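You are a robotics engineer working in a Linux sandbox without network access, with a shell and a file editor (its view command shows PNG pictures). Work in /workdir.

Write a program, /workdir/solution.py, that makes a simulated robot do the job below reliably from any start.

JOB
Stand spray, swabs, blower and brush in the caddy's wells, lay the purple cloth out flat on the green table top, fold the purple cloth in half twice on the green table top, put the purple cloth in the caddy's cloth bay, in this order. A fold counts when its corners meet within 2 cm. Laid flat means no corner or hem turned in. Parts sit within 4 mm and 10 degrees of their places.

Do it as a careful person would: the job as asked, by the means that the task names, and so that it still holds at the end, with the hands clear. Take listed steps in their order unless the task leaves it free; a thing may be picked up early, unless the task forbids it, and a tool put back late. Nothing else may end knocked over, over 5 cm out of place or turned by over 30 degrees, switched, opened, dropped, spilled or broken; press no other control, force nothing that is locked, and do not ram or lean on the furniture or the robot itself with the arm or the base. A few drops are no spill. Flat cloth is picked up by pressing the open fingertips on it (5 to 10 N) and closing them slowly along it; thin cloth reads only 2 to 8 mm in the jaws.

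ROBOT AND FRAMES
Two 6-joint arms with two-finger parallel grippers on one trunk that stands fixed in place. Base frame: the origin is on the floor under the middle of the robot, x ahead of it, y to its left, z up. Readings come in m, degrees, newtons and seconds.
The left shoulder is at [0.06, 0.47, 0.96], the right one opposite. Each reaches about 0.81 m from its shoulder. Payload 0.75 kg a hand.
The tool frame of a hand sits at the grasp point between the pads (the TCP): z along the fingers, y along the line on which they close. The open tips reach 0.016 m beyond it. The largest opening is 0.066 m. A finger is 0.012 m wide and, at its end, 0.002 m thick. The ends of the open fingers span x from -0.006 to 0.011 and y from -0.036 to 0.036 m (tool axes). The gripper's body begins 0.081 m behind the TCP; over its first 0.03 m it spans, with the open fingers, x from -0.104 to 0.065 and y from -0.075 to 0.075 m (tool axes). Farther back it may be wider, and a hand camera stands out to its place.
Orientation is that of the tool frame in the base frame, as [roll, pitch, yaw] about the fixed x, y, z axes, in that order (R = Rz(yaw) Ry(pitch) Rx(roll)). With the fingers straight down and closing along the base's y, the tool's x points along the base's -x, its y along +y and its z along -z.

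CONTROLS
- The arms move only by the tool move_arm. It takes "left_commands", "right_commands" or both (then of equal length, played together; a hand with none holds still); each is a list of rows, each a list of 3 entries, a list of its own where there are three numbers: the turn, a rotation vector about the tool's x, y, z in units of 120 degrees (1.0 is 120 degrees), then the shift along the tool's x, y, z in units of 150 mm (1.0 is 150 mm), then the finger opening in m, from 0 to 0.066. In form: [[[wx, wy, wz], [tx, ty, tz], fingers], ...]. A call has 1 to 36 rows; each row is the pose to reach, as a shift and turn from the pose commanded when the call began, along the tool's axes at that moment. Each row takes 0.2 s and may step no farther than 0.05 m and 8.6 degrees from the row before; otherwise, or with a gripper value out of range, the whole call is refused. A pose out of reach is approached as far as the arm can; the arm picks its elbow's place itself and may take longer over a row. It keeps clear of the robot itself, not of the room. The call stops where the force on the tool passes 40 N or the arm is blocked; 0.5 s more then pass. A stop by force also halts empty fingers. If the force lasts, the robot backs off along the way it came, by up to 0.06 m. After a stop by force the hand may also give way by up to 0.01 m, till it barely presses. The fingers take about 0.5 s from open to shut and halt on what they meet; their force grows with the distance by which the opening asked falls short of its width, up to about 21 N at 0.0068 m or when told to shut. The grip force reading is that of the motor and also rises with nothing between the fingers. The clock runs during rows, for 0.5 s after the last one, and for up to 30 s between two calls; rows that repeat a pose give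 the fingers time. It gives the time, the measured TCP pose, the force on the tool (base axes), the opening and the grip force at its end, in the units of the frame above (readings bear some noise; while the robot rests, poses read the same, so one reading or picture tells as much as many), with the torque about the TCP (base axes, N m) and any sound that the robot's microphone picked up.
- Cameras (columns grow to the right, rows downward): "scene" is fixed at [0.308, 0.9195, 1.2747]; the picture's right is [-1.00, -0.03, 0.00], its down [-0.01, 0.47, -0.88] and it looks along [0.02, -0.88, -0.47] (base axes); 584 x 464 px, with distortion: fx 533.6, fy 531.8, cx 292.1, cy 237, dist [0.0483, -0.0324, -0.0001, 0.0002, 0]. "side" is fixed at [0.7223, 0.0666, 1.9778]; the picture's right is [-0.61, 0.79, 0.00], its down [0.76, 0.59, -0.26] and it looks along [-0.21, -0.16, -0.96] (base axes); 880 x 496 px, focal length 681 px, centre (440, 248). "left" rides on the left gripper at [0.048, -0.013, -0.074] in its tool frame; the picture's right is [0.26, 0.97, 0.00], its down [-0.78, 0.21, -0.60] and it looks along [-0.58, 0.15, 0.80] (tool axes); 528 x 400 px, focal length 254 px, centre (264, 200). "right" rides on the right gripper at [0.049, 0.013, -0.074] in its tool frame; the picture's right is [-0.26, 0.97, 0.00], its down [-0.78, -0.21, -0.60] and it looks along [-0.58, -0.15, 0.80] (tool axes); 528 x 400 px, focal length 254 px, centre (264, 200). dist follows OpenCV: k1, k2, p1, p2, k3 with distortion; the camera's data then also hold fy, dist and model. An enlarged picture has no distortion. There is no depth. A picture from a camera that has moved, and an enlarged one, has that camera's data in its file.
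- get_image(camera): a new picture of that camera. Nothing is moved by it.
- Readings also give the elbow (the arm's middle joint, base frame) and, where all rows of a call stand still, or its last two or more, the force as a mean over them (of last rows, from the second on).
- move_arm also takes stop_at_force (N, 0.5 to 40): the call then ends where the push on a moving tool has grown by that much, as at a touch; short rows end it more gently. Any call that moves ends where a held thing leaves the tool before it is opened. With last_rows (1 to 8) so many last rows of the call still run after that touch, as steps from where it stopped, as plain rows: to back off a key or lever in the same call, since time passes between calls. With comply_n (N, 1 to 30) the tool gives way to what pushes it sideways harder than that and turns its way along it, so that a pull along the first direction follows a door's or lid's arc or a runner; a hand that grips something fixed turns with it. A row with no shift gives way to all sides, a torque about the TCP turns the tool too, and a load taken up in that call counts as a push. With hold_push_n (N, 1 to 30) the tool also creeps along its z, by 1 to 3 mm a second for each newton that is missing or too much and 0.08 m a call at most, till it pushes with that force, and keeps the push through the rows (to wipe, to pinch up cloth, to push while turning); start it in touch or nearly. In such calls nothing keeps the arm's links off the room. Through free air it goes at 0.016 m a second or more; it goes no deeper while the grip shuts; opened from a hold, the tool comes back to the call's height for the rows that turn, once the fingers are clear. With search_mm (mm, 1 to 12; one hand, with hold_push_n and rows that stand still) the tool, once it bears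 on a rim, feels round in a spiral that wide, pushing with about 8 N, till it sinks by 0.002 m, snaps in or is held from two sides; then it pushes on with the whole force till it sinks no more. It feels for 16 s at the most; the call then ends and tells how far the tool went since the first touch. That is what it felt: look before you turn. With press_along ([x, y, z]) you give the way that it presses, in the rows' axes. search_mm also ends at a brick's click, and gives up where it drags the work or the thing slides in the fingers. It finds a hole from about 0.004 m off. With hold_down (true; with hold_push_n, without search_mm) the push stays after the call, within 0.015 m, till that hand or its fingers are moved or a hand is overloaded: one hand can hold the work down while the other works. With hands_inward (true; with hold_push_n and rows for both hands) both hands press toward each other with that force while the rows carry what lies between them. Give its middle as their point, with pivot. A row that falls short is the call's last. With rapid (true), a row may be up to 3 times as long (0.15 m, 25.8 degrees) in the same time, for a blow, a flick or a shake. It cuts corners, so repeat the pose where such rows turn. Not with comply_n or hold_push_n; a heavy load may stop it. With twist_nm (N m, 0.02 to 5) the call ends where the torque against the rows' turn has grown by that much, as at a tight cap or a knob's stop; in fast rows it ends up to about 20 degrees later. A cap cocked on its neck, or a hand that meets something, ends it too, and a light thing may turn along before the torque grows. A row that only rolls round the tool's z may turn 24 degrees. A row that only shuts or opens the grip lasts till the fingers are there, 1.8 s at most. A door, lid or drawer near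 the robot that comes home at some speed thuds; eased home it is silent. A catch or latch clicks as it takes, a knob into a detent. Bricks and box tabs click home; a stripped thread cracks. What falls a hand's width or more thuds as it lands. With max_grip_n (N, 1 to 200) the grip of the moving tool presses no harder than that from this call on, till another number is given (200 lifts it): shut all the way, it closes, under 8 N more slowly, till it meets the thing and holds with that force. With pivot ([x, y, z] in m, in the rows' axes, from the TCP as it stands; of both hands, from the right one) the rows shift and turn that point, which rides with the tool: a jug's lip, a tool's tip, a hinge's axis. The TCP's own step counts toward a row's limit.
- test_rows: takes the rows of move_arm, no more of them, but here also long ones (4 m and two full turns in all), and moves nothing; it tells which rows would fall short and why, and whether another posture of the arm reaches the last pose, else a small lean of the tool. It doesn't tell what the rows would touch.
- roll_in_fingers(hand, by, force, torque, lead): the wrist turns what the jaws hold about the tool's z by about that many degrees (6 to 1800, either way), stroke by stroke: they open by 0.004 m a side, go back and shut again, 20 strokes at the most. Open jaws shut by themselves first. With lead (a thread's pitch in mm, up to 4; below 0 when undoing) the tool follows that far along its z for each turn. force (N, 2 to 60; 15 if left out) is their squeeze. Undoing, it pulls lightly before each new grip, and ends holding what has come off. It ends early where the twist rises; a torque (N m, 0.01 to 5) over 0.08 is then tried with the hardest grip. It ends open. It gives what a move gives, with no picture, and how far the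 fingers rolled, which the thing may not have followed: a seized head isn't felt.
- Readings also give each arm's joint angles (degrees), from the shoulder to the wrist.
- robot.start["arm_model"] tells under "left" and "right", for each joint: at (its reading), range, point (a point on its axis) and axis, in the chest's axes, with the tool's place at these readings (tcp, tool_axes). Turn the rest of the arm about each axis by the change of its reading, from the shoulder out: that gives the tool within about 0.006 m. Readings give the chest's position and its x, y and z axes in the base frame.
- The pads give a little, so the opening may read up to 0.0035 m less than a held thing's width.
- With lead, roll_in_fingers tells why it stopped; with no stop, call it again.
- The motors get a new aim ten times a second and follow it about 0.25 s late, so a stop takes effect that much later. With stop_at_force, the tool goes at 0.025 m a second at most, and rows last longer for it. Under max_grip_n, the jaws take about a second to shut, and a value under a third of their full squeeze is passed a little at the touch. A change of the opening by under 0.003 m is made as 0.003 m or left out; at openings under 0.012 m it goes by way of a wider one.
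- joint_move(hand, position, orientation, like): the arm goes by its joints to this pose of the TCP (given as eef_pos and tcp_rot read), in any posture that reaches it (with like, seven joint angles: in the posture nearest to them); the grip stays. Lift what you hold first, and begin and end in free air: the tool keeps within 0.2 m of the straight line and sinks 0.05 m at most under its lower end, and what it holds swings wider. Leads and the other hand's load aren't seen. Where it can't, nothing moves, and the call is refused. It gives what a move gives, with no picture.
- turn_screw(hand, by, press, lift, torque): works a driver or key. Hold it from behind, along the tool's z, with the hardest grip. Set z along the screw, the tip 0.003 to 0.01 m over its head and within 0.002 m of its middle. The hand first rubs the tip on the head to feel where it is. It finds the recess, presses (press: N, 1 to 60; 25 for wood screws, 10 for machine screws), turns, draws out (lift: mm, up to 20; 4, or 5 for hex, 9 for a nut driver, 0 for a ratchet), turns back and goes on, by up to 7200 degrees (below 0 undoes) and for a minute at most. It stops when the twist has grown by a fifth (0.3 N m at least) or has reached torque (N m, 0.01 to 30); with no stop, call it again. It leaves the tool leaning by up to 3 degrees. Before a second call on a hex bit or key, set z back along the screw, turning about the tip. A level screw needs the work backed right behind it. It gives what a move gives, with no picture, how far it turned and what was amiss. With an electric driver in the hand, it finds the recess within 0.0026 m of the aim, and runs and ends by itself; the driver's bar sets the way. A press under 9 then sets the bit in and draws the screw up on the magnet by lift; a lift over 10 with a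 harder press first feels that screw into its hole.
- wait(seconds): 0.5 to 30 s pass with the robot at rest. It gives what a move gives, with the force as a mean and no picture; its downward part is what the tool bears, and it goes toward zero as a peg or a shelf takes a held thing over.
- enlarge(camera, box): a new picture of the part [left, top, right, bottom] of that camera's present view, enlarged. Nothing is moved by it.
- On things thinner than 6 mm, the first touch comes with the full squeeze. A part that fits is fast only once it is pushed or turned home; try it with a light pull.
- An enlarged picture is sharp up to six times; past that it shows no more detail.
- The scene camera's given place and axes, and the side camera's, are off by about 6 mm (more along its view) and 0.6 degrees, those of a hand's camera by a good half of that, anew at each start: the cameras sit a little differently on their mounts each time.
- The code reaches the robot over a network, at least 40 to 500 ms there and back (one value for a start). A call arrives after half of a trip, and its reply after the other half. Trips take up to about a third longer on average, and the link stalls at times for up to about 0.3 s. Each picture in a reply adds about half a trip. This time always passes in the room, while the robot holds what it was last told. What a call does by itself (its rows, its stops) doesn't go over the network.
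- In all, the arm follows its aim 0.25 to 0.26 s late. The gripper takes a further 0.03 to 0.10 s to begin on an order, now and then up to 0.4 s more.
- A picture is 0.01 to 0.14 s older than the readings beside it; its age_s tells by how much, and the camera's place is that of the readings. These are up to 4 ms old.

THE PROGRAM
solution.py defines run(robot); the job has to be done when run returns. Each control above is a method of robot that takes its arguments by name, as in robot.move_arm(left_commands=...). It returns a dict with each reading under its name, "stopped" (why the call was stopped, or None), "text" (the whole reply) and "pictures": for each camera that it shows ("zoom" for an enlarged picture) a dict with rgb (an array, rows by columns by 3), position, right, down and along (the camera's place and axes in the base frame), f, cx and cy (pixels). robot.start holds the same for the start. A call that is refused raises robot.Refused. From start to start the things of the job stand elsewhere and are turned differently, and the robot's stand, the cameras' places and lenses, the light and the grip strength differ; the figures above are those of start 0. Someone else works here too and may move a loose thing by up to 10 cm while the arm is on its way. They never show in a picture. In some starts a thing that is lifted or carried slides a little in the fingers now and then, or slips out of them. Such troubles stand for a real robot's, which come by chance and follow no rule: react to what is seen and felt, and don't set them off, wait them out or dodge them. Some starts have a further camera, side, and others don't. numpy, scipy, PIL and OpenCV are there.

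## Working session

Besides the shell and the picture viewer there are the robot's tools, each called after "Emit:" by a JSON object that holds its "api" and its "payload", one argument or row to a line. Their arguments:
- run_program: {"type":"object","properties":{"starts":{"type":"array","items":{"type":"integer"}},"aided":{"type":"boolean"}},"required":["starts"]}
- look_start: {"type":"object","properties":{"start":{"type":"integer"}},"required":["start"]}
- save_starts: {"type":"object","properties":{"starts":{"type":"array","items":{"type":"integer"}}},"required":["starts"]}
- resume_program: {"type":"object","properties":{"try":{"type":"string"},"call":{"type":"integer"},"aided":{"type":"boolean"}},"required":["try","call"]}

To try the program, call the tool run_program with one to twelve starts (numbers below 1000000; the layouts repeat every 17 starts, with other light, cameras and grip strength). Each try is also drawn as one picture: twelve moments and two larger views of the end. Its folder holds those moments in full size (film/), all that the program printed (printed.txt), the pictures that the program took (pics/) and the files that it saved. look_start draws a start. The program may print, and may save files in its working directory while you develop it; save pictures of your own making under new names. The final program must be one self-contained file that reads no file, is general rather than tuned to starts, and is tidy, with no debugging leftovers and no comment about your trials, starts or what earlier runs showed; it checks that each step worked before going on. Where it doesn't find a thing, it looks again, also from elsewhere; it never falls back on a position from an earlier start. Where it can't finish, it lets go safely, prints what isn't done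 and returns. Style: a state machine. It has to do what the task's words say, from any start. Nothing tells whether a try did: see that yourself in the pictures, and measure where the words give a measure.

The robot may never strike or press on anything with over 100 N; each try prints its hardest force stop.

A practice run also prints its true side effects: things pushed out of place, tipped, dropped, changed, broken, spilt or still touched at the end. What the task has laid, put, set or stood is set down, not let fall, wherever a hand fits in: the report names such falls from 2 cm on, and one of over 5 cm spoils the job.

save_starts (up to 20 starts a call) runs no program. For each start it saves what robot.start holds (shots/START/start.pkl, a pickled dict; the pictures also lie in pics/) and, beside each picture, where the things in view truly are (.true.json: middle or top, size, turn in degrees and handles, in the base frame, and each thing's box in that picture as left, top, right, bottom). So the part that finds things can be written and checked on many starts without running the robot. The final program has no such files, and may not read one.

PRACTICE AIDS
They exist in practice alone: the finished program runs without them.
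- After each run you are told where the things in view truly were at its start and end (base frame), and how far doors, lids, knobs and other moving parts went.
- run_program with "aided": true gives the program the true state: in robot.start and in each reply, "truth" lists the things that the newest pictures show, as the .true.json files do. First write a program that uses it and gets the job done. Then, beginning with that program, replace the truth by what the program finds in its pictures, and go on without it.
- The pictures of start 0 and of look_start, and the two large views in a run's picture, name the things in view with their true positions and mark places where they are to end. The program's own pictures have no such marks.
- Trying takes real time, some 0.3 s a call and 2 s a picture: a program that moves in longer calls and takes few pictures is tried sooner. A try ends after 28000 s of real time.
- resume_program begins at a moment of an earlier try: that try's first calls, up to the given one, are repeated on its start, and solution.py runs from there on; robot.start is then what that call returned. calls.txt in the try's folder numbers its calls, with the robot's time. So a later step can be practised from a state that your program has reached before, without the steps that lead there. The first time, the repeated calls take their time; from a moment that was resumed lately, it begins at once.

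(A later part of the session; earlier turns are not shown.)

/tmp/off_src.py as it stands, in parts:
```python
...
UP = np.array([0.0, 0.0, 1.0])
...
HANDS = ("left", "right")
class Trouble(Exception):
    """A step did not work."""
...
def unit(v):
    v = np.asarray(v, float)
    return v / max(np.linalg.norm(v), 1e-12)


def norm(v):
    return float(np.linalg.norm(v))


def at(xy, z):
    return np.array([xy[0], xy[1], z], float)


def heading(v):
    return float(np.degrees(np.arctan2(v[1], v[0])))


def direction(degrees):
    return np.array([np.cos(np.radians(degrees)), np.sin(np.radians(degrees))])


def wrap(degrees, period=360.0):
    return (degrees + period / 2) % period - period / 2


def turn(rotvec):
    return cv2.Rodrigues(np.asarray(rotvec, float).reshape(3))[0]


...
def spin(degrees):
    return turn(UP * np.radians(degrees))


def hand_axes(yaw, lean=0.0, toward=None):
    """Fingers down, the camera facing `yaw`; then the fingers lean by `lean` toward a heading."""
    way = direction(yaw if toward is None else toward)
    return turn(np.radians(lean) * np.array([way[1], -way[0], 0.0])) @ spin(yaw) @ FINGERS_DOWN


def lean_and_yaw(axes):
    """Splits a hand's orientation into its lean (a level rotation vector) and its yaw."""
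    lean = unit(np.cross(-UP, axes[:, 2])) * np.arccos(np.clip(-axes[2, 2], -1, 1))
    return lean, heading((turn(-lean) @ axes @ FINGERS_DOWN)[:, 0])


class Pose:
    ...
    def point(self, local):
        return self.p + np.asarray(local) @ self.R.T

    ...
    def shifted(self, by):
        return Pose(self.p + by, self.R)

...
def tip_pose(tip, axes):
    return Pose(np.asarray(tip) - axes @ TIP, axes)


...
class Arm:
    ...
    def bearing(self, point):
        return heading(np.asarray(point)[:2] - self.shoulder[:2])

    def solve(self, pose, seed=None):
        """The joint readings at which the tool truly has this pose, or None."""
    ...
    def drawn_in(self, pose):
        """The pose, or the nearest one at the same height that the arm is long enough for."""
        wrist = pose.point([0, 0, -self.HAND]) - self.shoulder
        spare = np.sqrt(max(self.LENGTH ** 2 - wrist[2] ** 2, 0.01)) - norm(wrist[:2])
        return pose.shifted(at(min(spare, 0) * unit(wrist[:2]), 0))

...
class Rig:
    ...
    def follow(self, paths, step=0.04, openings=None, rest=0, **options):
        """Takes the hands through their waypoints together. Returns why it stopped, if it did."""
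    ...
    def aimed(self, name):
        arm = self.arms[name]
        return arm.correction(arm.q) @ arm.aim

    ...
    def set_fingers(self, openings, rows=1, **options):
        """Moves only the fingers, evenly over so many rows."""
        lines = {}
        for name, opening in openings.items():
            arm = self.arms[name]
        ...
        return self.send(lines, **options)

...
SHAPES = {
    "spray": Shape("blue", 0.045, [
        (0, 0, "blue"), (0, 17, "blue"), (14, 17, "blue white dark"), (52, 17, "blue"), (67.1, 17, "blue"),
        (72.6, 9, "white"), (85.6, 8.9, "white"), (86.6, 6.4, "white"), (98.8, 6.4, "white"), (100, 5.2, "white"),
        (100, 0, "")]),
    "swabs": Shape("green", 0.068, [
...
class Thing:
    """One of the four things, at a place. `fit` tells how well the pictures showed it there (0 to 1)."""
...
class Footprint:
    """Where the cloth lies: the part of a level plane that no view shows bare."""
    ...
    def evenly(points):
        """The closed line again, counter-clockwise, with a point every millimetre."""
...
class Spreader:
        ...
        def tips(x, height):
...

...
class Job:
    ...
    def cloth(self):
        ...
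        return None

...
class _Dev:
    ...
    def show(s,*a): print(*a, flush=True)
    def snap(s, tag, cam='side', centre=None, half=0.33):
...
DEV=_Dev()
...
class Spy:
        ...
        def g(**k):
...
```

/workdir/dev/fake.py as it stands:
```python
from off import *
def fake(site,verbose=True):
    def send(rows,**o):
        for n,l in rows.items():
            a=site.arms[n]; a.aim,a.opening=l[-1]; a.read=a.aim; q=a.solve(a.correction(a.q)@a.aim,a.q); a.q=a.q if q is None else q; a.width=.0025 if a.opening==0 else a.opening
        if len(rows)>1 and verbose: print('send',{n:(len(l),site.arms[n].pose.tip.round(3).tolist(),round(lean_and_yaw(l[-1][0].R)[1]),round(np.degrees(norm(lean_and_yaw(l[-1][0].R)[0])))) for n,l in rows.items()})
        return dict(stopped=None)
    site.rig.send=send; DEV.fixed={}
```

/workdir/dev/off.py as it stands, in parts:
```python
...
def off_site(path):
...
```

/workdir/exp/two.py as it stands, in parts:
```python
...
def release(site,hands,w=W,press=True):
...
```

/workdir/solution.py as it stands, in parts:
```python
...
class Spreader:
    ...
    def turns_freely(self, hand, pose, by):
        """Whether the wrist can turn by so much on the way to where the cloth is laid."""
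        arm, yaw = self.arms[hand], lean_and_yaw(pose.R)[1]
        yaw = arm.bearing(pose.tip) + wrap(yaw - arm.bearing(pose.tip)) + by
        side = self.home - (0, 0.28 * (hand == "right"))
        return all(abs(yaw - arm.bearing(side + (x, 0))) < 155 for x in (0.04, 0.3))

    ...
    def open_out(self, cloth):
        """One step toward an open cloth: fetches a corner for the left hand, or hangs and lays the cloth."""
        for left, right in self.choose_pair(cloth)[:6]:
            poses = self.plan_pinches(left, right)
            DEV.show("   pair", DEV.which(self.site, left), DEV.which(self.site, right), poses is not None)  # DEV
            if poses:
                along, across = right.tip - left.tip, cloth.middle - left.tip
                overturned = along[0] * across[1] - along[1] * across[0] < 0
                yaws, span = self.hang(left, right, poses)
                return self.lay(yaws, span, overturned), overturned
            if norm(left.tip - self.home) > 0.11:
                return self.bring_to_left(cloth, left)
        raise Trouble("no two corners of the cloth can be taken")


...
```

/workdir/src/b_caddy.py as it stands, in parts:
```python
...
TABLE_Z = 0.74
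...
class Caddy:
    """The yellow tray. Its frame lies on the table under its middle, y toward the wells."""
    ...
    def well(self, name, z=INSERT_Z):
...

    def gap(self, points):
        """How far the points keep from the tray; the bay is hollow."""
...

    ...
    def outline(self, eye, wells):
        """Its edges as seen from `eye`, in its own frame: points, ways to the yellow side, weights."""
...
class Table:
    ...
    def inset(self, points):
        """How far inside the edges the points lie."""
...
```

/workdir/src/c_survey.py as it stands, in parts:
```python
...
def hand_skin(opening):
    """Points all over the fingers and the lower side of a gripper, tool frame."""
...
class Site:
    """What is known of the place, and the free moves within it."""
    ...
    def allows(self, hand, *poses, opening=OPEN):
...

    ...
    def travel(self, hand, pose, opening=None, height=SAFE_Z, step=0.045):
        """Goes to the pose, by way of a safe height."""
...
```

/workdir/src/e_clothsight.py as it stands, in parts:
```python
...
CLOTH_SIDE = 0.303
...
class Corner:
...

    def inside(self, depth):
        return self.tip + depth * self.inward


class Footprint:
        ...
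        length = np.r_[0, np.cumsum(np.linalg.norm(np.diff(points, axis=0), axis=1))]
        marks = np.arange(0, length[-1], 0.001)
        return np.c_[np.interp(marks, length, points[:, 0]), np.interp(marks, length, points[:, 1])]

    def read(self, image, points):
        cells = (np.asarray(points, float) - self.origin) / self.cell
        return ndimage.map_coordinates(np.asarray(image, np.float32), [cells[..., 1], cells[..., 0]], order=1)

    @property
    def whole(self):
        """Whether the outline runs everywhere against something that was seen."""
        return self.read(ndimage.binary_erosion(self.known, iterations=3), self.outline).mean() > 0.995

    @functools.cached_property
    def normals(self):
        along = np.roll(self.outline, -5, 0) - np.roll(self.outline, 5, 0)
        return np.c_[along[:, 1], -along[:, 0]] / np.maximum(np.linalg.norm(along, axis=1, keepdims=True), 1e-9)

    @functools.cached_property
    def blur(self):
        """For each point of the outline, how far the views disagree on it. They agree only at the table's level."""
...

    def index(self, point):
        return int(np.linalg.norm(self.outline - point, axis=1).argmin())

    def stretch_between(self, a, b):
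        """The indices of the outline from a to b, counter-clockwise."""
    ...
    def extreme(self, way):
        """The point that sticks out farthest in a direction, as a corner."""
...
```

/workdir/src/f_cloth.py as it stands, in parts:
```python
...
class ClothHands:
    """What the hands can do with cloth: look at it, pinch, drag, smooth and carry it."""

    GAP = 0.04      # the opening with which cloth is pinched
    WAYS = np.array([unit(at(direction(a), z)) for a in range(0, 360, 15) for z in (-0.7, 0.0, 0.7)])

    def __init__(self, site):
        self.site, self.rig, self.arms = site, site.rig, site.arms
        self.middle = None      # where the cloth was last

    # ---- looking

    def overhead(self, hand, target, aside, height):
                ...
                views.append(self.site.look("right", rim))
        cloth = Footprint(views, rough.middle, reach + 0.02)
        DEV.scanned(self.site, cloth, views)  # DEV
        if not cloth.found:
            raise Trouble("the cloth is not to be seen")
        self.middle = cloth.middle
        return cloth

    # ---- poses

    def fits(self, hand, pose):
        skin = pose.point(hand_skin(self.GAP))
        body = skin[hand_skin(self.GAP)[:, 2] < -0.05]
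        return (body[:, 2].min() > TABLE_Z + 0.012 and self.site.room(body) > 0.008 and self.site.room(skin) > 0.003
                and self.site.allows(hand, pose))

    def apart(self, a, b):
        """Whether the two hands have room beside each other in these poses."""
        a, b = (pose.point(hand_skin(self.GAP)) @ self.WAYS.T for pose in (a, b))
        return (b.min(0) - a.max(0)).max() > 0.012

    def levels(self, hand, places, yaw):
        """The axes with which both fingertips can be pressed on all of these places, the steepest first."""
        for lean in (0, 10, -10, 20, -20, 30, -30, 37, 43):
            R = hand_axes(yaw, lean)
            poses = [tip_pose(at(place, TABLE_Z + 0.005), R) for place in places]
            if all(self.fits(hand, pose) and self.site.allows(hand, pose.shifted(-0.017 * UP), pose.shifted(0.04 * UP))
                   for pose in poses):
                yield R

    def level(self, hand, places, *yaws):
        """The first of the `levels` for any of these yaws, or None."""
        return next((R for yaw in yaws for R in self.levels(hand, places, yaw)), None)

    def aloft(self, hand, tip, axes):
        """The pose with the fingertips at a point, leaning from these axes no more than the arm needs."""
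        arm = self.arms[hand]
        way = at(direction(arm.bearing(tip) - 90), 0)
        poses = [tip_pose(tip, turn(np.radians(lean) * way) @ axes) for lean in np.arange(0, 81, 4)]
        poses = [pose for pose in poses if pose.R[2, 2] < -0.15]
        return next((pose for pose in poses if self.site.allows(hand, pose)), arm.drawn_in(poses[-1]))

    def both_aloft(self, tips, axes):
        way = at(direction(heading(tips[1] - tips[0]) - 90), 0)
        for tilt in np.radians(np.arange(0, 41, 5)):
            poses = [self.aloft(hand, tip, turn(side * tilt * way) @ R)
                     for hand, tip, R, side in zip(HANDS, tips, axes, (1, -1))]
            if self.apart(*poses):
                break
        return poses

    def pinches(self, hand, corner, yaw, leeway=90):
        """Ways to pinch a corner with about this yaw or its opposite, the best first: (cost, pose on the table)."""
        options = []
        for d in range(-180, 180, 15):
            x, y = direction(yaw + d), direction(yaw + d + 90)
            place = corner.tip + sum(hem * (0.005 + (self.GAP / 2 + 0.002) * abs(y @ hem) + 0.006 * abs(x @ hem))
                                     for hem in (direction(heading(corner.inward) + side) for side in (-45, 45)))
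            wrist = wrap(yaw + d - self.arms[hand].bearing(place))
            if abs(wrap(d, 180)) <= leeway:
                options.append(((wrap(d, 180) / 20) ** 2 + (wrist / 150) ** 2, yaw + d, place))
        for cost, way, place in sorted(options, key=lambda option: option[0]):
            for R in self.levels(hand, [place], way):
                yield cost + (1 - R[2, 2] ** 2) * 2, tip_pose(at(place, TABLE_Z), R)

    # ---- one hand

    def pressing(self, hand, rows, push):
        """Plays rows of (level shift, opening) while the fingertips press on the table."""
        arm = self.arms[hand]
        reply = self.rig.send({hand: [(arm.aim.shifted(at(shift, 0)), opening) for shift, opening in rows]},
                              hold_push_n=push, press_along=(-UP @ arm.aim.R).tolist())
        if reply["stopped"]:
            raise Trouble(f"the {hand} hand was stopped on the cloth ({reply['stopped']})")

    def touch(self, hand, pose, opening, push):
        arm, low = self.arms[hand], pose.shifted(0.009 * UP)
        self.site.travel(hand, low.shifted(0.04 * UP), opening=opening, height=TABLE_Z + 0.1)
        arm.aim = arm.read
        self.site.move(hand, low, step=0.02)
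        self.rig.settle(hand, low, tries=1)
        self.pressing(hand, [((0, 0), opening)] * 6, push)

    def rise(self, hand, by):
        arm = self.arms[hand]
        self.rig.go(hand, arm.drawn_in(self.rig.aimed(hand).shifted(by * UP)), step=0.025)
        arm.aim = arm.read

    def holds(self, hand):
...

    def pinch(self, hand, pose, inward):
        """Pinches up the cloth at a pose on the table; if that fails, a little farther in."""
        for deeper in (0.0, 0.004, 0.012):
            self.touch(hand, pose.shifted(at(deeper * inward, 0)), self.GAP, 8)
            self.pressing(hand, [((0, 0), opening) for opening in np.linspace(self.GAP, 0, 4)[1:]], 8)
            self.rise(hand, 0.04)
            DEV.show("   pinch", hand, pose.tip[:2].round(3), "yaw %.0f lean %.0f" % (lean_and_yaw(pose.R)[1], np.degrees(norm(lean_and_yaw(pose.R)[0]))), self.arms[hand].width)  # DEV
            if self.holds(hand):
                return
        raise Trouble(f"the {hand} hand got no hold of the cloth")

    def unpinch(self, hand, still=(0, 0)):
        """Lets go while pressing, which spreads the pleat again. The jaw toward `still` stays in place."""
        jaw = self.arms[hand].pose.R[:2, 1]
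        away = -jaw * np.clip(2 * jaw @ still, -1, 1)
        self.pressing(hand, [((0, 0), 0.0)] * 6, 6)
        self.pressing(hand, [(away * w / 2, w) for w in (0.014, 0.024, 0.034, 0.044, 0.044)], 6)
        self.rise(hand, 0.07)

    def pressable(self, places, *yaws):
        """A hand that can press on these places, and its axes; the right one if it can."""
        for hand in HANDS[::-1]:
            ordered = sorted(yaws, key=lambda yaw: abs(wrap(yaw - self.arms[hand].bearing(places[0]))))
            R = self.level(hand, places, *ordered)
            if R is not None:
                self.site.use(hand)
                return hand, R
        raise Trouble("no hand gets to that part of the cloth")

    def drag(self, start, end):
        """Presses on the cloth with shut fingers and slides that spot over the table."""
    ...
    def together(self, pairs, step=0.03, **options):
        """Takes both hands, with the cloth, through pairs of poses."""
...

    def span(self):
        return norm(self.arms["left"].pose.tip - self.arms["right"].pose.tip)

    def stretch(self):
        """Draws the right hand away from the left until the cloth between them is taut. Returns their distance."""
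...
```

```bash
cd /workdir && python3 - <<'EOF'
p='/workdir/src/f_cloth.py'; s=open(p).read()
a=s.index('    # ---- poses'); b=s.index('    # ---- one hand')
s=s[:a]+'''    # ---- poses

    def clear(self, pose, opening):
        """Whether the hand keeps off the caddy and the things, and its body off the table."""
        skin = hand_skin(opening)
        points, body = pose.point(skin), skin[:, 2] < -0.05
        solids = [self.site.caddy, *self.site.things.values()]
        return (points[body, 2].min() > TABLE_Z + 0.012 and all(solid.gap(points[body]) > 0.008 for solid in solids)
                and all(solid.gap(points) > 0.003 for solid in solids))

    def apart(self, a, b):
        """Whether the two hands have room beside each other in these poses."""
        a, b = (pose.point(hand_skin(self.GAP)) @ self.WAYS.T for pose in (a, b))
        return (b.min(0) - a.max(0)).max() > 0.012

    def can_press(self, hand, places, axes, gap=GAP):
        """Whether both fingertips can be pressed on the table at all of these places."""
        poses = [tip_pose(at(place, TABLE_Z + 0.005), axes) for place in places]
        return all(self.site.table.inset(pose.tip + np.outer((-gap, gap), axes[:, 1]) / 2).min() > 0.008
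                   and self.clear(pose, gap)
                   and self.site.allows(hand, pose.shifted(-0.017 * UP), pose.shifted(0.04 * UP), opening=gap)
                   for pose in poses)

    def levels(self, hand, places, yaw, gap=GAP):
        """The axes of this yaw with which the hand can press on the places, the steepest first."""
        return (R for R in (hand_axes(yaw, lean) for lean in self.LEANS) if self.can_press(hand, places, R, gap))

    def level(self, hand, places, *yaws, gap=GAP):
        """The first of the `levels` for any of these yaws, or None."""
        return next((R for yaw in yaws for R in self.levels(hand, places, yaw, gap)), None)

    def level_like(self, hand, places, axes, gap=GAP):
        """The axes nearest to the given ones with which the hand can press on the places, or None."""
        yaw = lean_and_yaw(axes)[1]
        options = [hand_axes(yaw + by, lean) for by in range(-60, 61, 12) for lean in self.LEANS]
        options.sort(key=lambda R: norm(R[:, 2] - axes[:, 2]) ** 2 + 3 * norm(R[:, 1] - axes[:, 1]) ** 2)
        return next((R for R in options if self.can_press(hand, places, R, gap)), None)

    def aloft(self, hand, tip, axes):
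        """The pose with the shut fingers at a point, leaning from these axes and raised no more than is needed."""
        arm = self.arms[hand]
        way = at(direction(arm.bearing(tip) - 90), 0)
        leans = sorted(range(-32, 81, 4), key=abs)
        poses = [tip_pose(tip, turn(np.radians(lean) * way) @ axes) for lean in leans]
        poses = [pose for pose in poses if pose.R[2, 2] < -0.15]
        pose = next((pose for pose in poses if self.site.allows(hand, pose, opening=0.0)), arm.drawn_in(poses[-1]))
        raised = (pose.shifted(by * UP) for by in np.arange(0, 0.06, 0.005))
        return next((higher for higher in raised if self.clear(higher, 0.0)), pose)

    def both_aloft(self, tips, axes):
        way = at(direction(heading(tips[1] - tips[0]) - 90), 0)
        for tilt in np.radians(np.arange(0, 41, 5)):
            poses = [self.aloft(hand, tip, turn(side * tilt * way) @ R)
                     for hand, tip, R, side in zip(HANDS, tips, axes, (1, -1))]
            if self.apart(*poses):
                break
        return poses

    def pinches(self, hand, corner, yaw, leeway=90):
        """Ways to pinch a corner with about this yaw or its opposite, the best first: (cost, pose on the table)."""
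        options = []
        for d in range(-180, 180, 15):
            x, y = direction(yaw + d), direction(yaw + d + 90)
            place = corner.tip + sum(hem * (0.005 + (self.GAP / 2 + 0.002) * abs(y @ hem) + 0.006 * abs(x @ hem))
                                     for hem in corner.hems)
            wrist = wrap(yaw + d - self.arms[hand].bearing(place))
            if abs(wrap(d, 180)) <= leeway:
                options.append(((wrap(d, 180) / 25) ** 2 + (wrist / 120) ** 2, yaw + d, place))
        for cost, way, place in sorted(options, key=lambda option: option[0]):
            for R in self.levels(hand, [place], way):
                yield cost + (1 - R[2, 2] ** 2) * 2, tip_pose(at(place, TABLE_Z), R)

'''+s[b:]
s=s.replace('''    WAYS = np''','''    LEANS = (0, 10, -10, 20, -20, 30, -30, 37, 43)
    WAYS = np''')
a=s.index('    def pinch(self'); b=s.index('    def unpinch')
s=s[:a]+'''    def pinch(self, hand, pose, inward, gap=GAP):
        """Pinches up the cloth at a pose on the table; if that fails, a little farther in."""
        for deeper in (0.0, 0.004, 0.012):
            self.touch(hand, pose.shifted(at(deeper * inward, 0)), gap, 8)
            self.pressing(hand, [((0, 0), opening) for opening in np.linspace(gap, 0, 4)[1:]], 8)
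            self.rise(hand, 0.04)
            DEV.show("   pinch", hand, pose.tip[:2].round(3), "yaw %.0f lean %.0f" % (lean_and_yaw(pose.R)[1], np.degrees(norm(lean_and_yaw(pose.R)[0]))), self.arms[hand].width)  # DEV
            if self.holds(hand):
                return
        raise Trouble(f"the {hand} hand got no hold of the cloth")

'''+s[b:]
s=s.replace('''    def pressable(self, places, *yaws):
        """A hand that can press on these places, and its axes; the right one if it can."""
        for hand in HANDS[::-1]:
            ordered = sorted(yaws, key=lambda yaw: abs(wrap(yaw - self.arms[hand].bearing(places[0]))))
            R = self.level(hand, places, *ordered)
''','''    def pressable(self, places, *yaws):
        """A hand that can press on these places with shut fingers, and its axes; the right one if it can."""
        for hand in HANDS[::-1]:
            ordered = sorted(yaws, key=lambda yaw: abs(wrap(yaw - self.arms[hand].bearing(places[0]))))
            R = self.level(hand, places, *ordered, gap=0.0)
''')
s=s.replace('''    def span(self):''','''    def release(self):
        """Opens the hands a little, so that they fling nothing, and raises them."""
        self.rig.set_fingers(dict.fromkeys(HANDS, 0.02), rows=2)
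        self.rig.follow({hand: [arm.drawn_in(self.rig.aimed(hand).shifted(0.08 * UP))]
                         for hand, arm in self.arms.items()}, step=0.025)

    def span(self):''')
open(p,'w').write(s)
p='/workdir/src/e_clothsight.py'; s=open(p).read()
s=s.replace('''    def inside(self, depth):
        return self.tip + depth * self.inward
''','''    @property
    def hems(self):
        return [direction(heading(self.inward) + side) for side in (-45, 45)]
''')
open(p,'w').write(s)
EOF
cat > src/g_spread.py <<'EOF'
# ------------------------------------------------------------------ laying the cloth out flat

class Spreader:
    """Opens the cloth: hangs it from two corners and draws it onto the table over the near edge."""

    def __init__(self, hands):
        self.hands, self.site, self.arms = hands, hands.site, hands.arms

    @property
    def edge(self):
        return self.site.table.low[0] + 0.007

    @property
    def brink(self):
        """The x at which the cloth hangs before it is drawn onto the table."""
        return max(self.edge - 0.035, Site.STAND_X + 0.035)

    @property
    def lane(self):
        """The y along which the left hand draws the cloth, past the caddy."""
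        return self.site.caddy.pose.p[1] - Caddy.HALF[1] - 0.046

    def choose_pairs(self, cloth):
        """Pairs of points of the outline, for the left and the right hand; the likeliest ends of one hem first."""
        points = [corner for corner in cloth.corners if corner.quality > 0.1]
        for way in range(0, 360, 20):
            corner = cloth.extreme(direction(way))
            if all(norm(corner.tip - other.tip) > 0.02 for other in points):
                points.append(corner)
        hull = cloth.outline[::10]
        longest = np.linalg.norm(hull[:, None] - hull, axis=2).max()
        shoulder, options = self.arms["left"].shoulder[:2], []
        for left, right in itertools.permutations(points, 2):
            length, line = norm(left.tip - right.tip), heading(right.tip - left.tip)
            if not 0.085 < length < CLOTH_SIDE + 0.04 or abs(wrap(line + 65)) > 105:
                continue
            between = min(cloth.stretch_between(left.tip, right.tip), cloth.stretch_between(right.tip, left.tip), key=len)
            hem = np.sum(cloth.blur[between] < 0.003) * 0.001 if len(between) < 350 else 0.0
            score = 1.5 * (left.quality + right.quality) + (hem / CLOTH_SIDE) ** 2 + 3 * min(length, 0.15)
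            score += sum(norm(corner.tip - cloth.middle) for corner in (left, right)) / longest
            score -= 2.5 * (length > 0.82 * longest and hem < 0.7 * length)
            score -= 0.8 * ((cloth.middle - left.tip) @ direction(line + 90) > 0)
            score -= 4 * max(norm(left.tip - shoulder) - 0.66, 0)
            options.append((score, left, right))
        return [option[1:] for option in sorted(options, key=lambda option: -option[0])]

    def plan_pinches(self, left, right):
        """For each hand a pose to take its corner in, and how it turns to bring the hem in line; or None."""
        line, choices = unit(right.tip - left.tip), []
        for hand, corner in zip(HANDS, (left, right)):
            hem = max((side * hem for hem in corner.hems for side in (-1, 1)), key=lambda hem: hem @ line)
            way = heading(hem if corner.quality > 0.3 else line)
            by = wrap(-90 - way)
            choices.append([(cost, pose, by) for cost, pose in itertools.islice(self.hands.pinches(hand, corner, way, 45), 24)
                            if self.turns_freely(hand, pose, by)])
        pairs = sorted(itertools.product(*choices), key=lambda pair: pair[0][0] + pair[1][0])
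        return next(((a[1:], b[1:]) for a, b in pairs if self.hands.apart(a[1].shifted(0.02 * UP), b[1])), None)

    def turns_freely(self, hand, pose, by):
        """Whether the wrist can turn by so much on the way to where the cloth is laid."""
        arm, yaw = self.arms[hand], lean_and_yaw(pose.R)[1]
        yaw = arm.bearing(pose.tip) + wrap(yaw - arm.bearing(pose.tip)) + by
        y, limit = (self.lane, 100) if hand == "left" else (self.lane - 0.28, 150)
        return all(abs(yaw - arm.bearing((x, y))) < limit for x in (self.brink, self.edge + 0.3))

    def fetch(self, cloth, corner):
        """Slides the cloth so that the left hand can get at a corner."""
        goal = np.array([max(self.edge + 0.06, 0.33), self.lane - 0.01])
        way = unit(goal - corner.tip)
        grip = cloth.inside((cloth.middle + corner.tip) / 2 + 0.02 * way, 0.02)
        self.hands.drag(grip, grip + goal - corner.tip)
        self.hands.middle = cloth.middle + goal - corner.tip

    def hang(self, corners, plan):
        """Lifts the cloth by two corners and stretches it. Returns the hands' axes and their distance."""
        hands = self.hands
        self.site.travel("right", hands.aloft("right", at((self.edge + 0.12, self.lane - 0.33), TABLE_Z + 0.25), hand_axes(0)))
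        for hand, corner, (pose, _) in zip(HANDS, corners, plan):
            hands.pinch(hand, pose, corner.inward)
        a, b = (self.arms[hand].pose.tip[:2] for hand in HANDS)
        goal, by, way = np.array([self.edge + 0.1, self.lane]), wrap(-90 - heading(b - a)), []
        for share, height in ((0.05, 0.1), (0.3, 0.2), (0.65, 0.29), (1, 0.34)):
            tip = at(a + share * (goal - a), TABLE_Z + height)
            line = at(direction(heading(b - a) + share * by), 0) * min(norm(b - a), 0.26)
            axes = [spin(share * own) @ pose.R for pose, own in plan]
            way.append(hands.both_aloft((tip, tip + line), axes))
        hands.together(way)
        return axes, hands.stretch() - 0.004

    def lay(self, axes, span, overturned):
        """Draws the hanging cloth onto the table, away from the robot; the table's edge opens what is curled under."""
        hands, edge, brink = self.hands, self.edge, self.brink
        if brink < edge:
            way = [(brink, 0.34), (brink, 0.2), (brink, 0.06), (edge + 0.02, 0.04), (edge + 0.1, 0.03), (edge + 0.2, 0.03)]
            far = edge + 0.3
        else:
            way = [(brink + x, height) for x, height in ((0, 0.34), (0, 0.3), (0.05, 0.22), (0.13, 0.13), (0.23, 0.05))]
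            far = brink + 0.32

        def places(x):
            return [np.array([x, self.lane - aside]) for aside in (0, span)]

        def pair(x, height):
            return hands.both_aloft([at(place, TABLE_Z + height) for place in places(x)], axes)

        end, pressed = pair(far, 0.016), False
        for x in () if overturned else (far, far - 0.015):
            level = [hands.level_like(hand, [place, place + (0.02, 0)], R) for hand, place, R in zip(HANDS, places(x), axes)]
            if all(R is not None for R in level):
                end, pressed = [tip_pose(at(place, TABLE_Z + 0.012), R) for place, R in zip(places(x), level)], True
                break
        DEV.snap("hang", "scene")  # DEV
        hands.together([pair(*mark) for mark in way] + [[pose.shifted(0.012 * UP) for pose in end], end])
        DEV.snap("laid"); DEV.show("   laid", overturned, pressed)  # DEV
        if pressed:
            for hand in HANDS:
                hands.unpinch(hand, (-1, 0))
        else:
            hands.release()
        hands.middle = np.mean(places(far - 0.13), 0)

    def open_out(self, cloth):
        """One step toward an open cloth: slides it within reach, or hangs and lays it. Returns whether it was laid."""
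        over = self.edge + 0.004 - cloth.outline[:, 0].min()
        if over > 0:
            grip = cloth.inside(cloth.middle + (0.2, 0), 0.03)
            self.hands.drag(grip, grip + (min(over + 0.03, 0.1), 0))
            return False
        for left, right in self.choose_pairs(cloth)[:8]:
            plan = self.plan_pinches(left, right)
            DEV.show("   pair", DEV.which(self.site, left), DEV.which(self.site, right), plan is not None)  # DEV
            if plan:
                overturned = (cloth.middle - left.tip) @ direction(heading(right.tip - left.tip) + 90) > 0
                self.lay(*self.hang((left, right), plan), overturned)
                return True
            if norm(left.tip - self.arms["left"].shoulder[:2]) > 0.66:
                self.fetch(cloth, left)
                return False
        raise Trouble("no two corners of the cloth can be taken")
EOF
python3 - <<'EOF'
p='/workdir/src/e_clothsight.py'; s=open(p).read()
s=s.replace('''    def index(self, point):''','''    def inside(self, point, depth):
        """The place nearest to a point that lies so deep within the outline, or as deep as any."""
        depths = ndimage.distance_transform_edt(self.mask) * self.cell
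        places = self.origin + np.argwhere(depths >= min(depth, 0.8 * depths.max()))[:, ::-1] * self.cell
        return places[np.linalg.norm(places - point, axis=1).argmin()]

    def index(self, point):''')
open(p,'w').write(s)
EOF
ls runs/033_start3/*.pkl runs/031_start4/*.pkl runs/021_start3/*.pkl runs/036_start3/*.pkl| tr '\n' ' '
```

```text
runs/021_start3/state.pkl runs/021_start3/v001_scan.pkl runs/021_start3/v002_scan.pkl runs/021_start3/v003_scan.pkl runs/021_start3/v004_scan.pkl runs/021_start3/v005_scan.pkl runs/021_start3/v006_scan.pkl runs/031_start4/state.pkl runs/031_start4/v001_scan.pkl runs/031_start4/v002_scan.pkl runs/031_start4/v003_scan.pkl runs/031_start4/v004_scan.pkl runs/031_start4/v005_scan.pkl runs/031_start4/v006_scan.pkl runs/031_start4/v007_scan.pkl runs/031_start4/v008_scan.pkl runs/031_start4/v009_scan.pkl runs/033_start3/state.pkl runs/033_start3/v001_scan.pkl runs/033_start3/v002_scan.pkl runs/033_start3/v003_scan.pkl runs/033_start3/v004_scan.pkl runs/033_start3/v005_scan.pkl runs/033_start3/v006_scan.pkl runs/033_start3/v007_scan.pkl runs/033_start3/v008_scan.pkl runs/033_start3/v009_scan.pkl runs/036_start3/state.pkl runs/036_start3/v001_scan.pkl runs/036_start3/v002_scan.pkl runs/036_start3/v003_scan.pkl runs/036_start3/v004_scan.pkl runs/036_start3/v005_scan.pkl runs/036_start3/v006_scan.pkl runs/036_start3/v007_scan.pkl runs/036_start3/v008_scan.pkl runs/036_start3/v009_scan.pkl 
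```

```bash
cd /workdir && cat > dev/t_spread.py <<'EOF'
import sys; sys.path.insert(0,'/workdir/dev')
from fake import *
import time
def square(site,o,ang=0,S=.303):
    fp=Footprint.__new__(Footprint); c=o+np.array([S/2,-S/2]); half=.25
    fp.cell=.001; fp.origin=c-half; g=np.arange(500)*.001; P=np.stack(np.broadcast_arrays(fp.origin[0]+g[None],fp.origin[1]+g[:,None]),-1)-c
    fp.mask=(abs(P@direction(ang))<S/2)&(abs(P@direction(ang+90))<S/2); fp.layers=np.float32([fp.mask]*2); fp.seen=np.ones((2,500,500),bool); fp.pictures=[np.ones((500,500,3),'f')*100]*2
    contour=max(cv2.findContours(np.uint8(fp.mask),cv2.RETR_EXTERNAL,cv2.CHAIN_APPROX_NONE)[0],key=len); fp.outline=fp.evenly(fp.origin+contour[:,0]*.001); fp.middle=c; fp.found=True; fp.area=S*S; fp.known=fp.seen[0]
    return fp
def layout(k):
    site=off_site('/workdir/states/%d.pkl'%{14:12,6:12,1:4}.get(k,k))
    d={14:(-.05,0),6:(0,-.05),1:(0,-.05)}.get(k,(0,0))
    site.table.low=site.table.low+d; site.table.high=site.table.high+d; site.caddy=Caddy(*(site.caddy.place+[*d,0]))
    for n in SHAPES: site.things[n]=Thing(n,site.caddy.well(n,Caddy.FLOOR_Z))
    return site
if __name__=='__main__':
  for k in map(int,sys.argv[1:]):
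    site=layout(k); fake(site); H=ClothHands(site); S=Spreader(H); H.stretch=lambda:.28
    print('==== layout',k,site.table.low,site.caddy.place); t=time.time()
    try: S.open_out(square(site,np.array([S.edge+.02,S.lane+.011])))
    except Trouble as e: print('TROUBLE',e)
    print('cpu %.1f'%(time.time()-t))
EOF
python3 dev/t_spread.py 0 3 8 12 14 1 6 2>&1 | cut -c1-200
```

```text
==== layout 0 [ 0.328 -0.648] [ 0.5544  0.1884 -0.0004]
   pair q1.00 q1.00 False
   pair q1.00 q1.00 False
TROUBLE no hand gets to that part of the cloth
cpu 0.6
==== layout 3 [ 0.276 -0.644] [ 0.4977  0.1925 -0.001 ]
   pair q1.00 q1.00 True
   pinch left [ 0.315 -0.04 ] yaw -0 lean 10 0.0025
   pinch right [ 0.589 -0.041] yaw 15 lean 37 0.0025
send {'left': (17, [0.383, -0.023, 1.08], -91, 27), 'right': (17, [0.383, -0.283, 1.08], -74, 39)}
send {'left': (29, [0.582, -0.024, 0.756], -91, 45), 'right': (29, [0.583, -0.3, 0.756], -73, 39)}
   laid False False
send {'left': (2, [0.583, -0.024, 0.756], -91, 45), 'right': (2, [0.583, -0.3, 0.756], -73, 39)}
send {'left': (4, [0.583, -0.024, 0.836], -91, 45), 'right': (4, [0.583, -0.3, 0.836], -73, 39)}
cpu 0.6
==== layout 8 [ 0.32  -0.704] [0.5479 0.1485 0.0417]
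   pair q1.00 q1.00 True
   pinch left [ 0.364 -0.085] yaw -15 lean 30 0.0025
   pinch right [ 0.633 -0.085] yaw 15 lean 37 0.0025
send {'left': (17, [0.429, -0.068, 1.083], -106, 47), 'right': (17, [0.427, -0.327, 1.08], -75, 37)}
send {'left': (31, [0.654, -0.039, 0.784], -116, 84), 'right': (31, [0.627, -0.344, 0.756], -76, 38)}
   laid False False
send {'left': (2, [0.654, -0.039, 0.784], -116, 84), 'right': (2, [0.627, -0.344, 0.756], -76, 38)}
send {'left': (5, [0.684, -0.023, 0.897], -114, 87), 'right': (5, [0.627, -0.344, 0.836], -76, 38)}
cpu 0.7
==== layout 12 [ 0.228 -0.648] [0.4535 0.1904 0.0035]
   pair q1.00 q1.00 True
   pinch left [ 0.267 -0.042] yaw -0 lean 0 0.0025
   pinch right [ 0.541 -0.043] yaw 15 lean 20 0.0025
send {'left': (17, [0.335, -0.025, 1.08], -90, 19), 'right': (17, [0.335, -0.286, 1.08], -73, 20)}
send {'left': (29, [0.535, -0.026, 0.756], -91, 27), 'right': (29, [0.535, -0.302, 0.756], -73, 20)}
   laid False False
send {'left': (2, [0.535, -0.026, 0.756], -91, 27), 'right': (2, [0.535, -0.302, 0.756], -73, 20)}
send {'left': (4, [0.535, -0.026, 0.836], -91, 27), 'right': (4, [0.535, -0.302, 0.836], -73, 20)}
cpu 0.7
==== layout 14 [ 0.178 -0.648] [0.4035 0.1904 0.0035]
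   pair q1.00 q1.00 True
   pinch left [ 0.227 -0.042] yaw 30 lean 30 0.0025
   pinch right [ 0.497 -0.042] yaw -0 lean 10 0.0025
send {'left': (18, [0.285, -0.026, 1.08], -61, 13), 'right': (18, [0.285, -0.286, 1.08], -88, 10)}
send {'left': (24, [0.535, -0.026, 0.756], -57, 31), 'right': (24, [0.535, -0.302, 0.756], -88, 10)}
   laid False False
send {'left': (2, [0.535, -0.026, 0.756], -57, 31), 'right': (2, [0.535, -0.302, 0.756], -88, 10)}
send {'left': (4, [0.535, -0.026, 0.836], -57, 31), 'right': (4, [0.535, -0.302, 0.836], -88, 10)}
cpu 0.6
==== layout 1 [ 0.276 -0.694] [0.4899 0.1502 0.0329]
   pair q1.00 q1.00 True
   pinch left [ 0.315 -0.082] yaw -0 lean 20 0.0025
   pinch right [ 0.594 -0.082] yaw 0 lean 30 0.0025
send {'left': (17, [0.383, -0.066, 1.08], -93, 35), 'right': (17, [0.383, -0.325, 1.081], -94, 29)}
send {'left': (32, [0.583, -0.065, 0.811], -103, 78), 'right': (32, [0.583, -0.345, 0.756], -95, 28)}
   laid False False
send {'left': (2, [0.583, -0.066, 0.811], -103, 78), 'right': (2, [0.583, -0.342, 0.756], -95, 28)}
send {'left': (4, [0.583, -0.066, 0.891], -102, 78), 'right': (4, [0.583, -0.341, 0.836], -95, 28)}
cpu 0.7
==== layout 6 [ 0.228 -0.698] [0.4535 0.1404 0.0035]
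   pair q1.00 q1.00 True
   pinch left [ 0.277 -0.092] yaw -30 lean 10 0.0025
   pinch right [ 0.547 -0.092] yaw 0 lean 20 0.0025
send {'left': (18, [0.335, -0.075, 1.08], -122, 29), 'right': (18, [0.335, -0.336, 1.08], -88, 20)}
send {'left': (29, [0.535, -0.076, 0.756], -126, 47), 'right': (29, [0.535, -0.352, 0.756], -88, 20)}
   laid False False
send {'left': (2, [0.535, -0.076, 0.756], -126, 47), 'right': (2, [0.535, -0.352, 0.756], -88, 20)}
send {'left': (4, [0.535, -0.076, 0.836], -125, 47), 'right': (4, [0.535, -0.352, 0.836], -88, 20)}
cpu 0.6
```

```bash
cd /workdir && cat > /tmp/t.py <<'EOF'
import sys; sys.path.insert(0,'/workdir/dev')
from t_spread import *
site=layout(12); H=ClothHands(site); S=Spreader(H)
p=np.array([.535,-.026])
print(H.level_like('left',[p,p+(.02,0)],hand_axes(-90,0)), H.level_like('right',[p-(0,.28)],hand_axes(-75,20)))
for k in (12,3,0,1,8):
  site=layout(k); H=ClothHands(site); S=Spreader(H); print('layout',k,S.edge,S.lane)
  for yaw in (-90,-78,-66,-54,-42,-30):
    print(yaw,[max([0]+[round(x,3) for x in np.arange(.45,.68,.01) if H.can_press('left',[(x,S.lane)],hand_axes(yaw,lean))]) for lean in (10,20,30,37,43)])
EOF
python3 /tmp/t.py | sed 's/np.float64//g'
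```

```text
None [[-0.2432  0.9659  0.0885]
 [ 0.9077  0.2588 -0.3304]
 [-0.342  -0.     -0.9397]]
layout 12 0.23500000000000001 -0.025633085960487287
-90 [0, (0.46), (0.48), (0.49), (0.5)]
-78 [0, (0.47), (0.5), (0.52), (0.53)]
-66 [0, (0.48), (0.52), 0, (0.55)]
-54 [0, (0.48), (0.53), 0, 0]
-42 [0, (0.48), (0.53), 0, 0]
-30 [0, (0.48), (0.52), 0, 0]
layout 3 0.28300000000000003 -0.02351457368435518
-90 [0, (0.46), (0.49), (0.5), (0.5)]
-78 [0, (0.47), (0.51), (0.52), (0.53)]
-66 [0, (0.48), (0.52), 0, 0]
-54 [0, (0.49), (0.53), 0, 0]
-42 [0, (0.49), (0.53), 0, 0]
-30 [0, (0.48), (0.52), 0, 0]
layout 0 0.335 -0.027571983540743097
-90 [0, (0.45), (0.48), (0.48), (0.5)]
-78 [0, (0.47), (0.5), (0.52), (0.52)]
-66 [0, (0.48), (0.51), 0, 0]
-54 [0, (0.48), (0.52), 0, 0]
-42 [0, (0.48), (0.52), 0, 0]
-30 [0, (0.47), (0.52), (0.45), (0.45)]
layout 1 0.28300000000000003 -0.06577869150024528
-90 [0, 0, 0, (0.46), (0.46)]
-78 [0, 0, (0.46), (0.48), (0.49)]
-66 [0, 0, (0.47), 0, 0]
-54 [0, 0, (0.48), 0, 0]
-42 [0, 0, (0.48), 0, 0]
-30 [0, 0, (0.47), 0, 0]
layout 8 0.327 -0.06751717112131404
-90 [0, 0, 0, (0.46), 0]
-78 [0, 0, (0.46), (0.48), 0]
-66 [0, 0, (0.47), 0, 0]
-54 [0, 0, (0.48), 0, 0]
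-42 [0, 0, (0.48), 0, 0]
-30 [0, 0, (0.46), (0.45), (0.45)]
```

```bash
cd /workdir && cat > /tmp/t.py <<'EOF'
import sys; sys.path.insert(0,'/workdir/dev')
from t_spread import *
for k,dy in ((3,0),(0,0),(3,-.05),(0,-.05)):
  site=layout(k); site.caddy=Caddy(*(site.caddy.place+[0,dy,0])); H=ClothHands(site); S=Spreader(H); wall=site.caddy.place[1]-.17; print('layout',k,dy,S.edge,round(wall,3))
  for m in (.031,.04,.05,.06,.07):
    print(m,[max([(0,0)]+[(round(float(x),2),lean) for lean in (30,37,43,47) for x in np.arange(.42,.66,.01) if H.can_press('left',[(x,wall-m)],hand_axes(yaw,lean))]) for yaw in (-90,-78,-66,-54,-42)])
EOF
python3 /tmp/t.py | sed 's/np.float64//g'; sed -n 14,24p src/c_survey.py
```

```text
layout 3 0 0.28300000000000003 0.022
0.031 [(0.5, 30), (0, 0), (0, 0), (0, 0), (0, 0)]
0.04 [(0.51, 43), (0.51, 30), (0.53, 30), (0.53, 30), (0, 0)]
0.05 [(0.5, 47), (0.53, 43), (0.55, 43), (0.52, 30), (0.53, 30)]
0.06 [(0.49, 47), (0.52, 47), (0.54, 43), (0.51, 30), (0.51, 30)]
0.07 [(0.49, 47), (0.51, 47), (0.5, 30), (0.5, 30), (0.5, 30)]
layout 0 0 0.335 0.018
0.031 [(0.49, 30), (0.42, 30), (0.42, 47), (0.43, 47), (0.43, 47)]
0.04 [(0.5, 43), (0.51, 30), (0.52, 30), (0.53, 30), (0.44, 47)]
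0.05 [(0.5, 47), (0.52, 43), (0.54, 43), (0.52, 30), (0.52, 30)]
0.06 [(0.48, 37), (0.52, 47), (0.5, 37), (0.52, 37), (0.51, 30)]
0.07 [(0.46, 37), (0.48, 37), (0.5, 37), (0.52, 37), (0.5, 30)]
layout 3 -0.05 0.28300000000000003 -0.028
0.031 [(0.45, 30), (0, 0), (0, 0), (0, 0), (0, 0)]
0.04 [(0.46, 43), (0.46, 30), (0.47, 30), (0.48, 30), (0, 0)]
0.05 [(0.46, 47), (0.48, 43), (0.5, 43), (0.47, 30), (0.46, 30)]
0.06 [(0.45, 47), (0.48, 47), (0.49, 43), (0.45, 30), (0.45, 30)]
0.07 [(0.42, 37), (0.47, 47), (0.46, 37), (0.44, 30), (0.44, 37)]
layout 0 -0.05 0.335 -0.032
0.031 [(0.44, 30), (0.42, 30), (0.42, 47), (0.43, 47), (0.43, 47)]
0.04 [(0.44, 37), (0.45, 30), (0.47, 30), (0.47, 30), (0.44, 47)]
0.05 [(0.44, 37), (0.44, 30), (0.47, 37), (0.46, 30), (0.45, 30)]
0.06 [(0, 0), (0.43, 37), (0.47, 37), (0.47, 37), (0.48, 43)]
0.07 [(0, 0), (0.43, 37), (0.45, 37), (0.46, 47), (0.48, 47)]
    back = np.linspace(0, 0.097, 9)
    fingers = [np.c_[x, side * y, 0.016 - back] for side in (-1, 1)
               for x in (-0.006 - 0.15 * back, 0.011 + 0.15 * back)
               for y in (opening / 2 + 0 * back, opening / 2 + 0.003 + 0.36 * back)]
    rail = [(x, y, -0.081) for x in np.linspace(-0.04, 0.03, 5) for y in np.linspace(-0.075, 0.075, 11)]
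    bracket = [(x, y, -0.081) for x in np.linspace(-0.104, -0.055, 4) for y in np.linspace(-0.03, 0.03, 5)]
    camera = [(x, y, -0.068) for x in (0.04, 0.055, 0.068) for y in np.linspace(-0.036, 0.036, 5)]
    return np.concatenate(fingers + [rail, bracket, camera, HAND_BODY])


class Site:
```

```bash
cd /workdir && cat > /tmp/t.py <<'EOF'
import sys; sys.path.insert(0,'/workdir/dev')
from t_spread import *
site=layout(3); H=ClothHands(site); S=Spreader(H); arm=site.arms['left']; print(arm.shoulder, np.degrees(arm.limits).round().tolist(), np.degrees(arm.errors[:6]).round(1))
for x,y,yaw,lean in ((.57,-.028,-66,43),(.6,-.028,-66,43),(.52,-.028,-90,43),(.54,-.028,-90,43),(.55,-.028,-54,30),(.58,-.038,-54,43)):
    pose=tip_pose([x,y,TABLE_Z+.005],hand_axes(yaw,lean)); lo=pose.shifted(-.017*UP); q=arm.solve(lo)
    print(x,y,yaw,lean,'clear',H.clear(pose,.04),'d',round(norm(lo.point([0,0,-.2])-arm.shoulder),3),'q',None if q is None else np.degrees(q).round())
EOF
python3 /tmp/t.py
```

```text
[0.0598 0.47   0.96  ] [[-175.0, 175.0], [-104.0, 70.0], [2.0, 178.0], [-175.0, 175.0], [-105.0, 126.0], [-175.0, 175.0]] [ 0.2 -0.2  0.2 -1.6  1.4 -0.1]
0.57 -0.028 -66 43 clear True d 0.585 q [ 39.  71.  41.  36.  31. -50.]
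0.6 -0.028 -66 43 clear False d 0.608 q None
0.52 -0.028 -90 43 clear True d 0.584 q [ 37.  71.  42.  48.  47. -78.]
0.54 -0.028 -90 43 clear True d 0.6 q [ 36.  78.  27.  44.  53. -72.]
0.55 -0.028 -54 30 clear True d 0.596 q [ 44.  73.  32.   9.  45. -13.]
0.58 -0.038 -54 43 clear False d 0.589 q [ 42.  72.  38.  19.  27. -24.]
```

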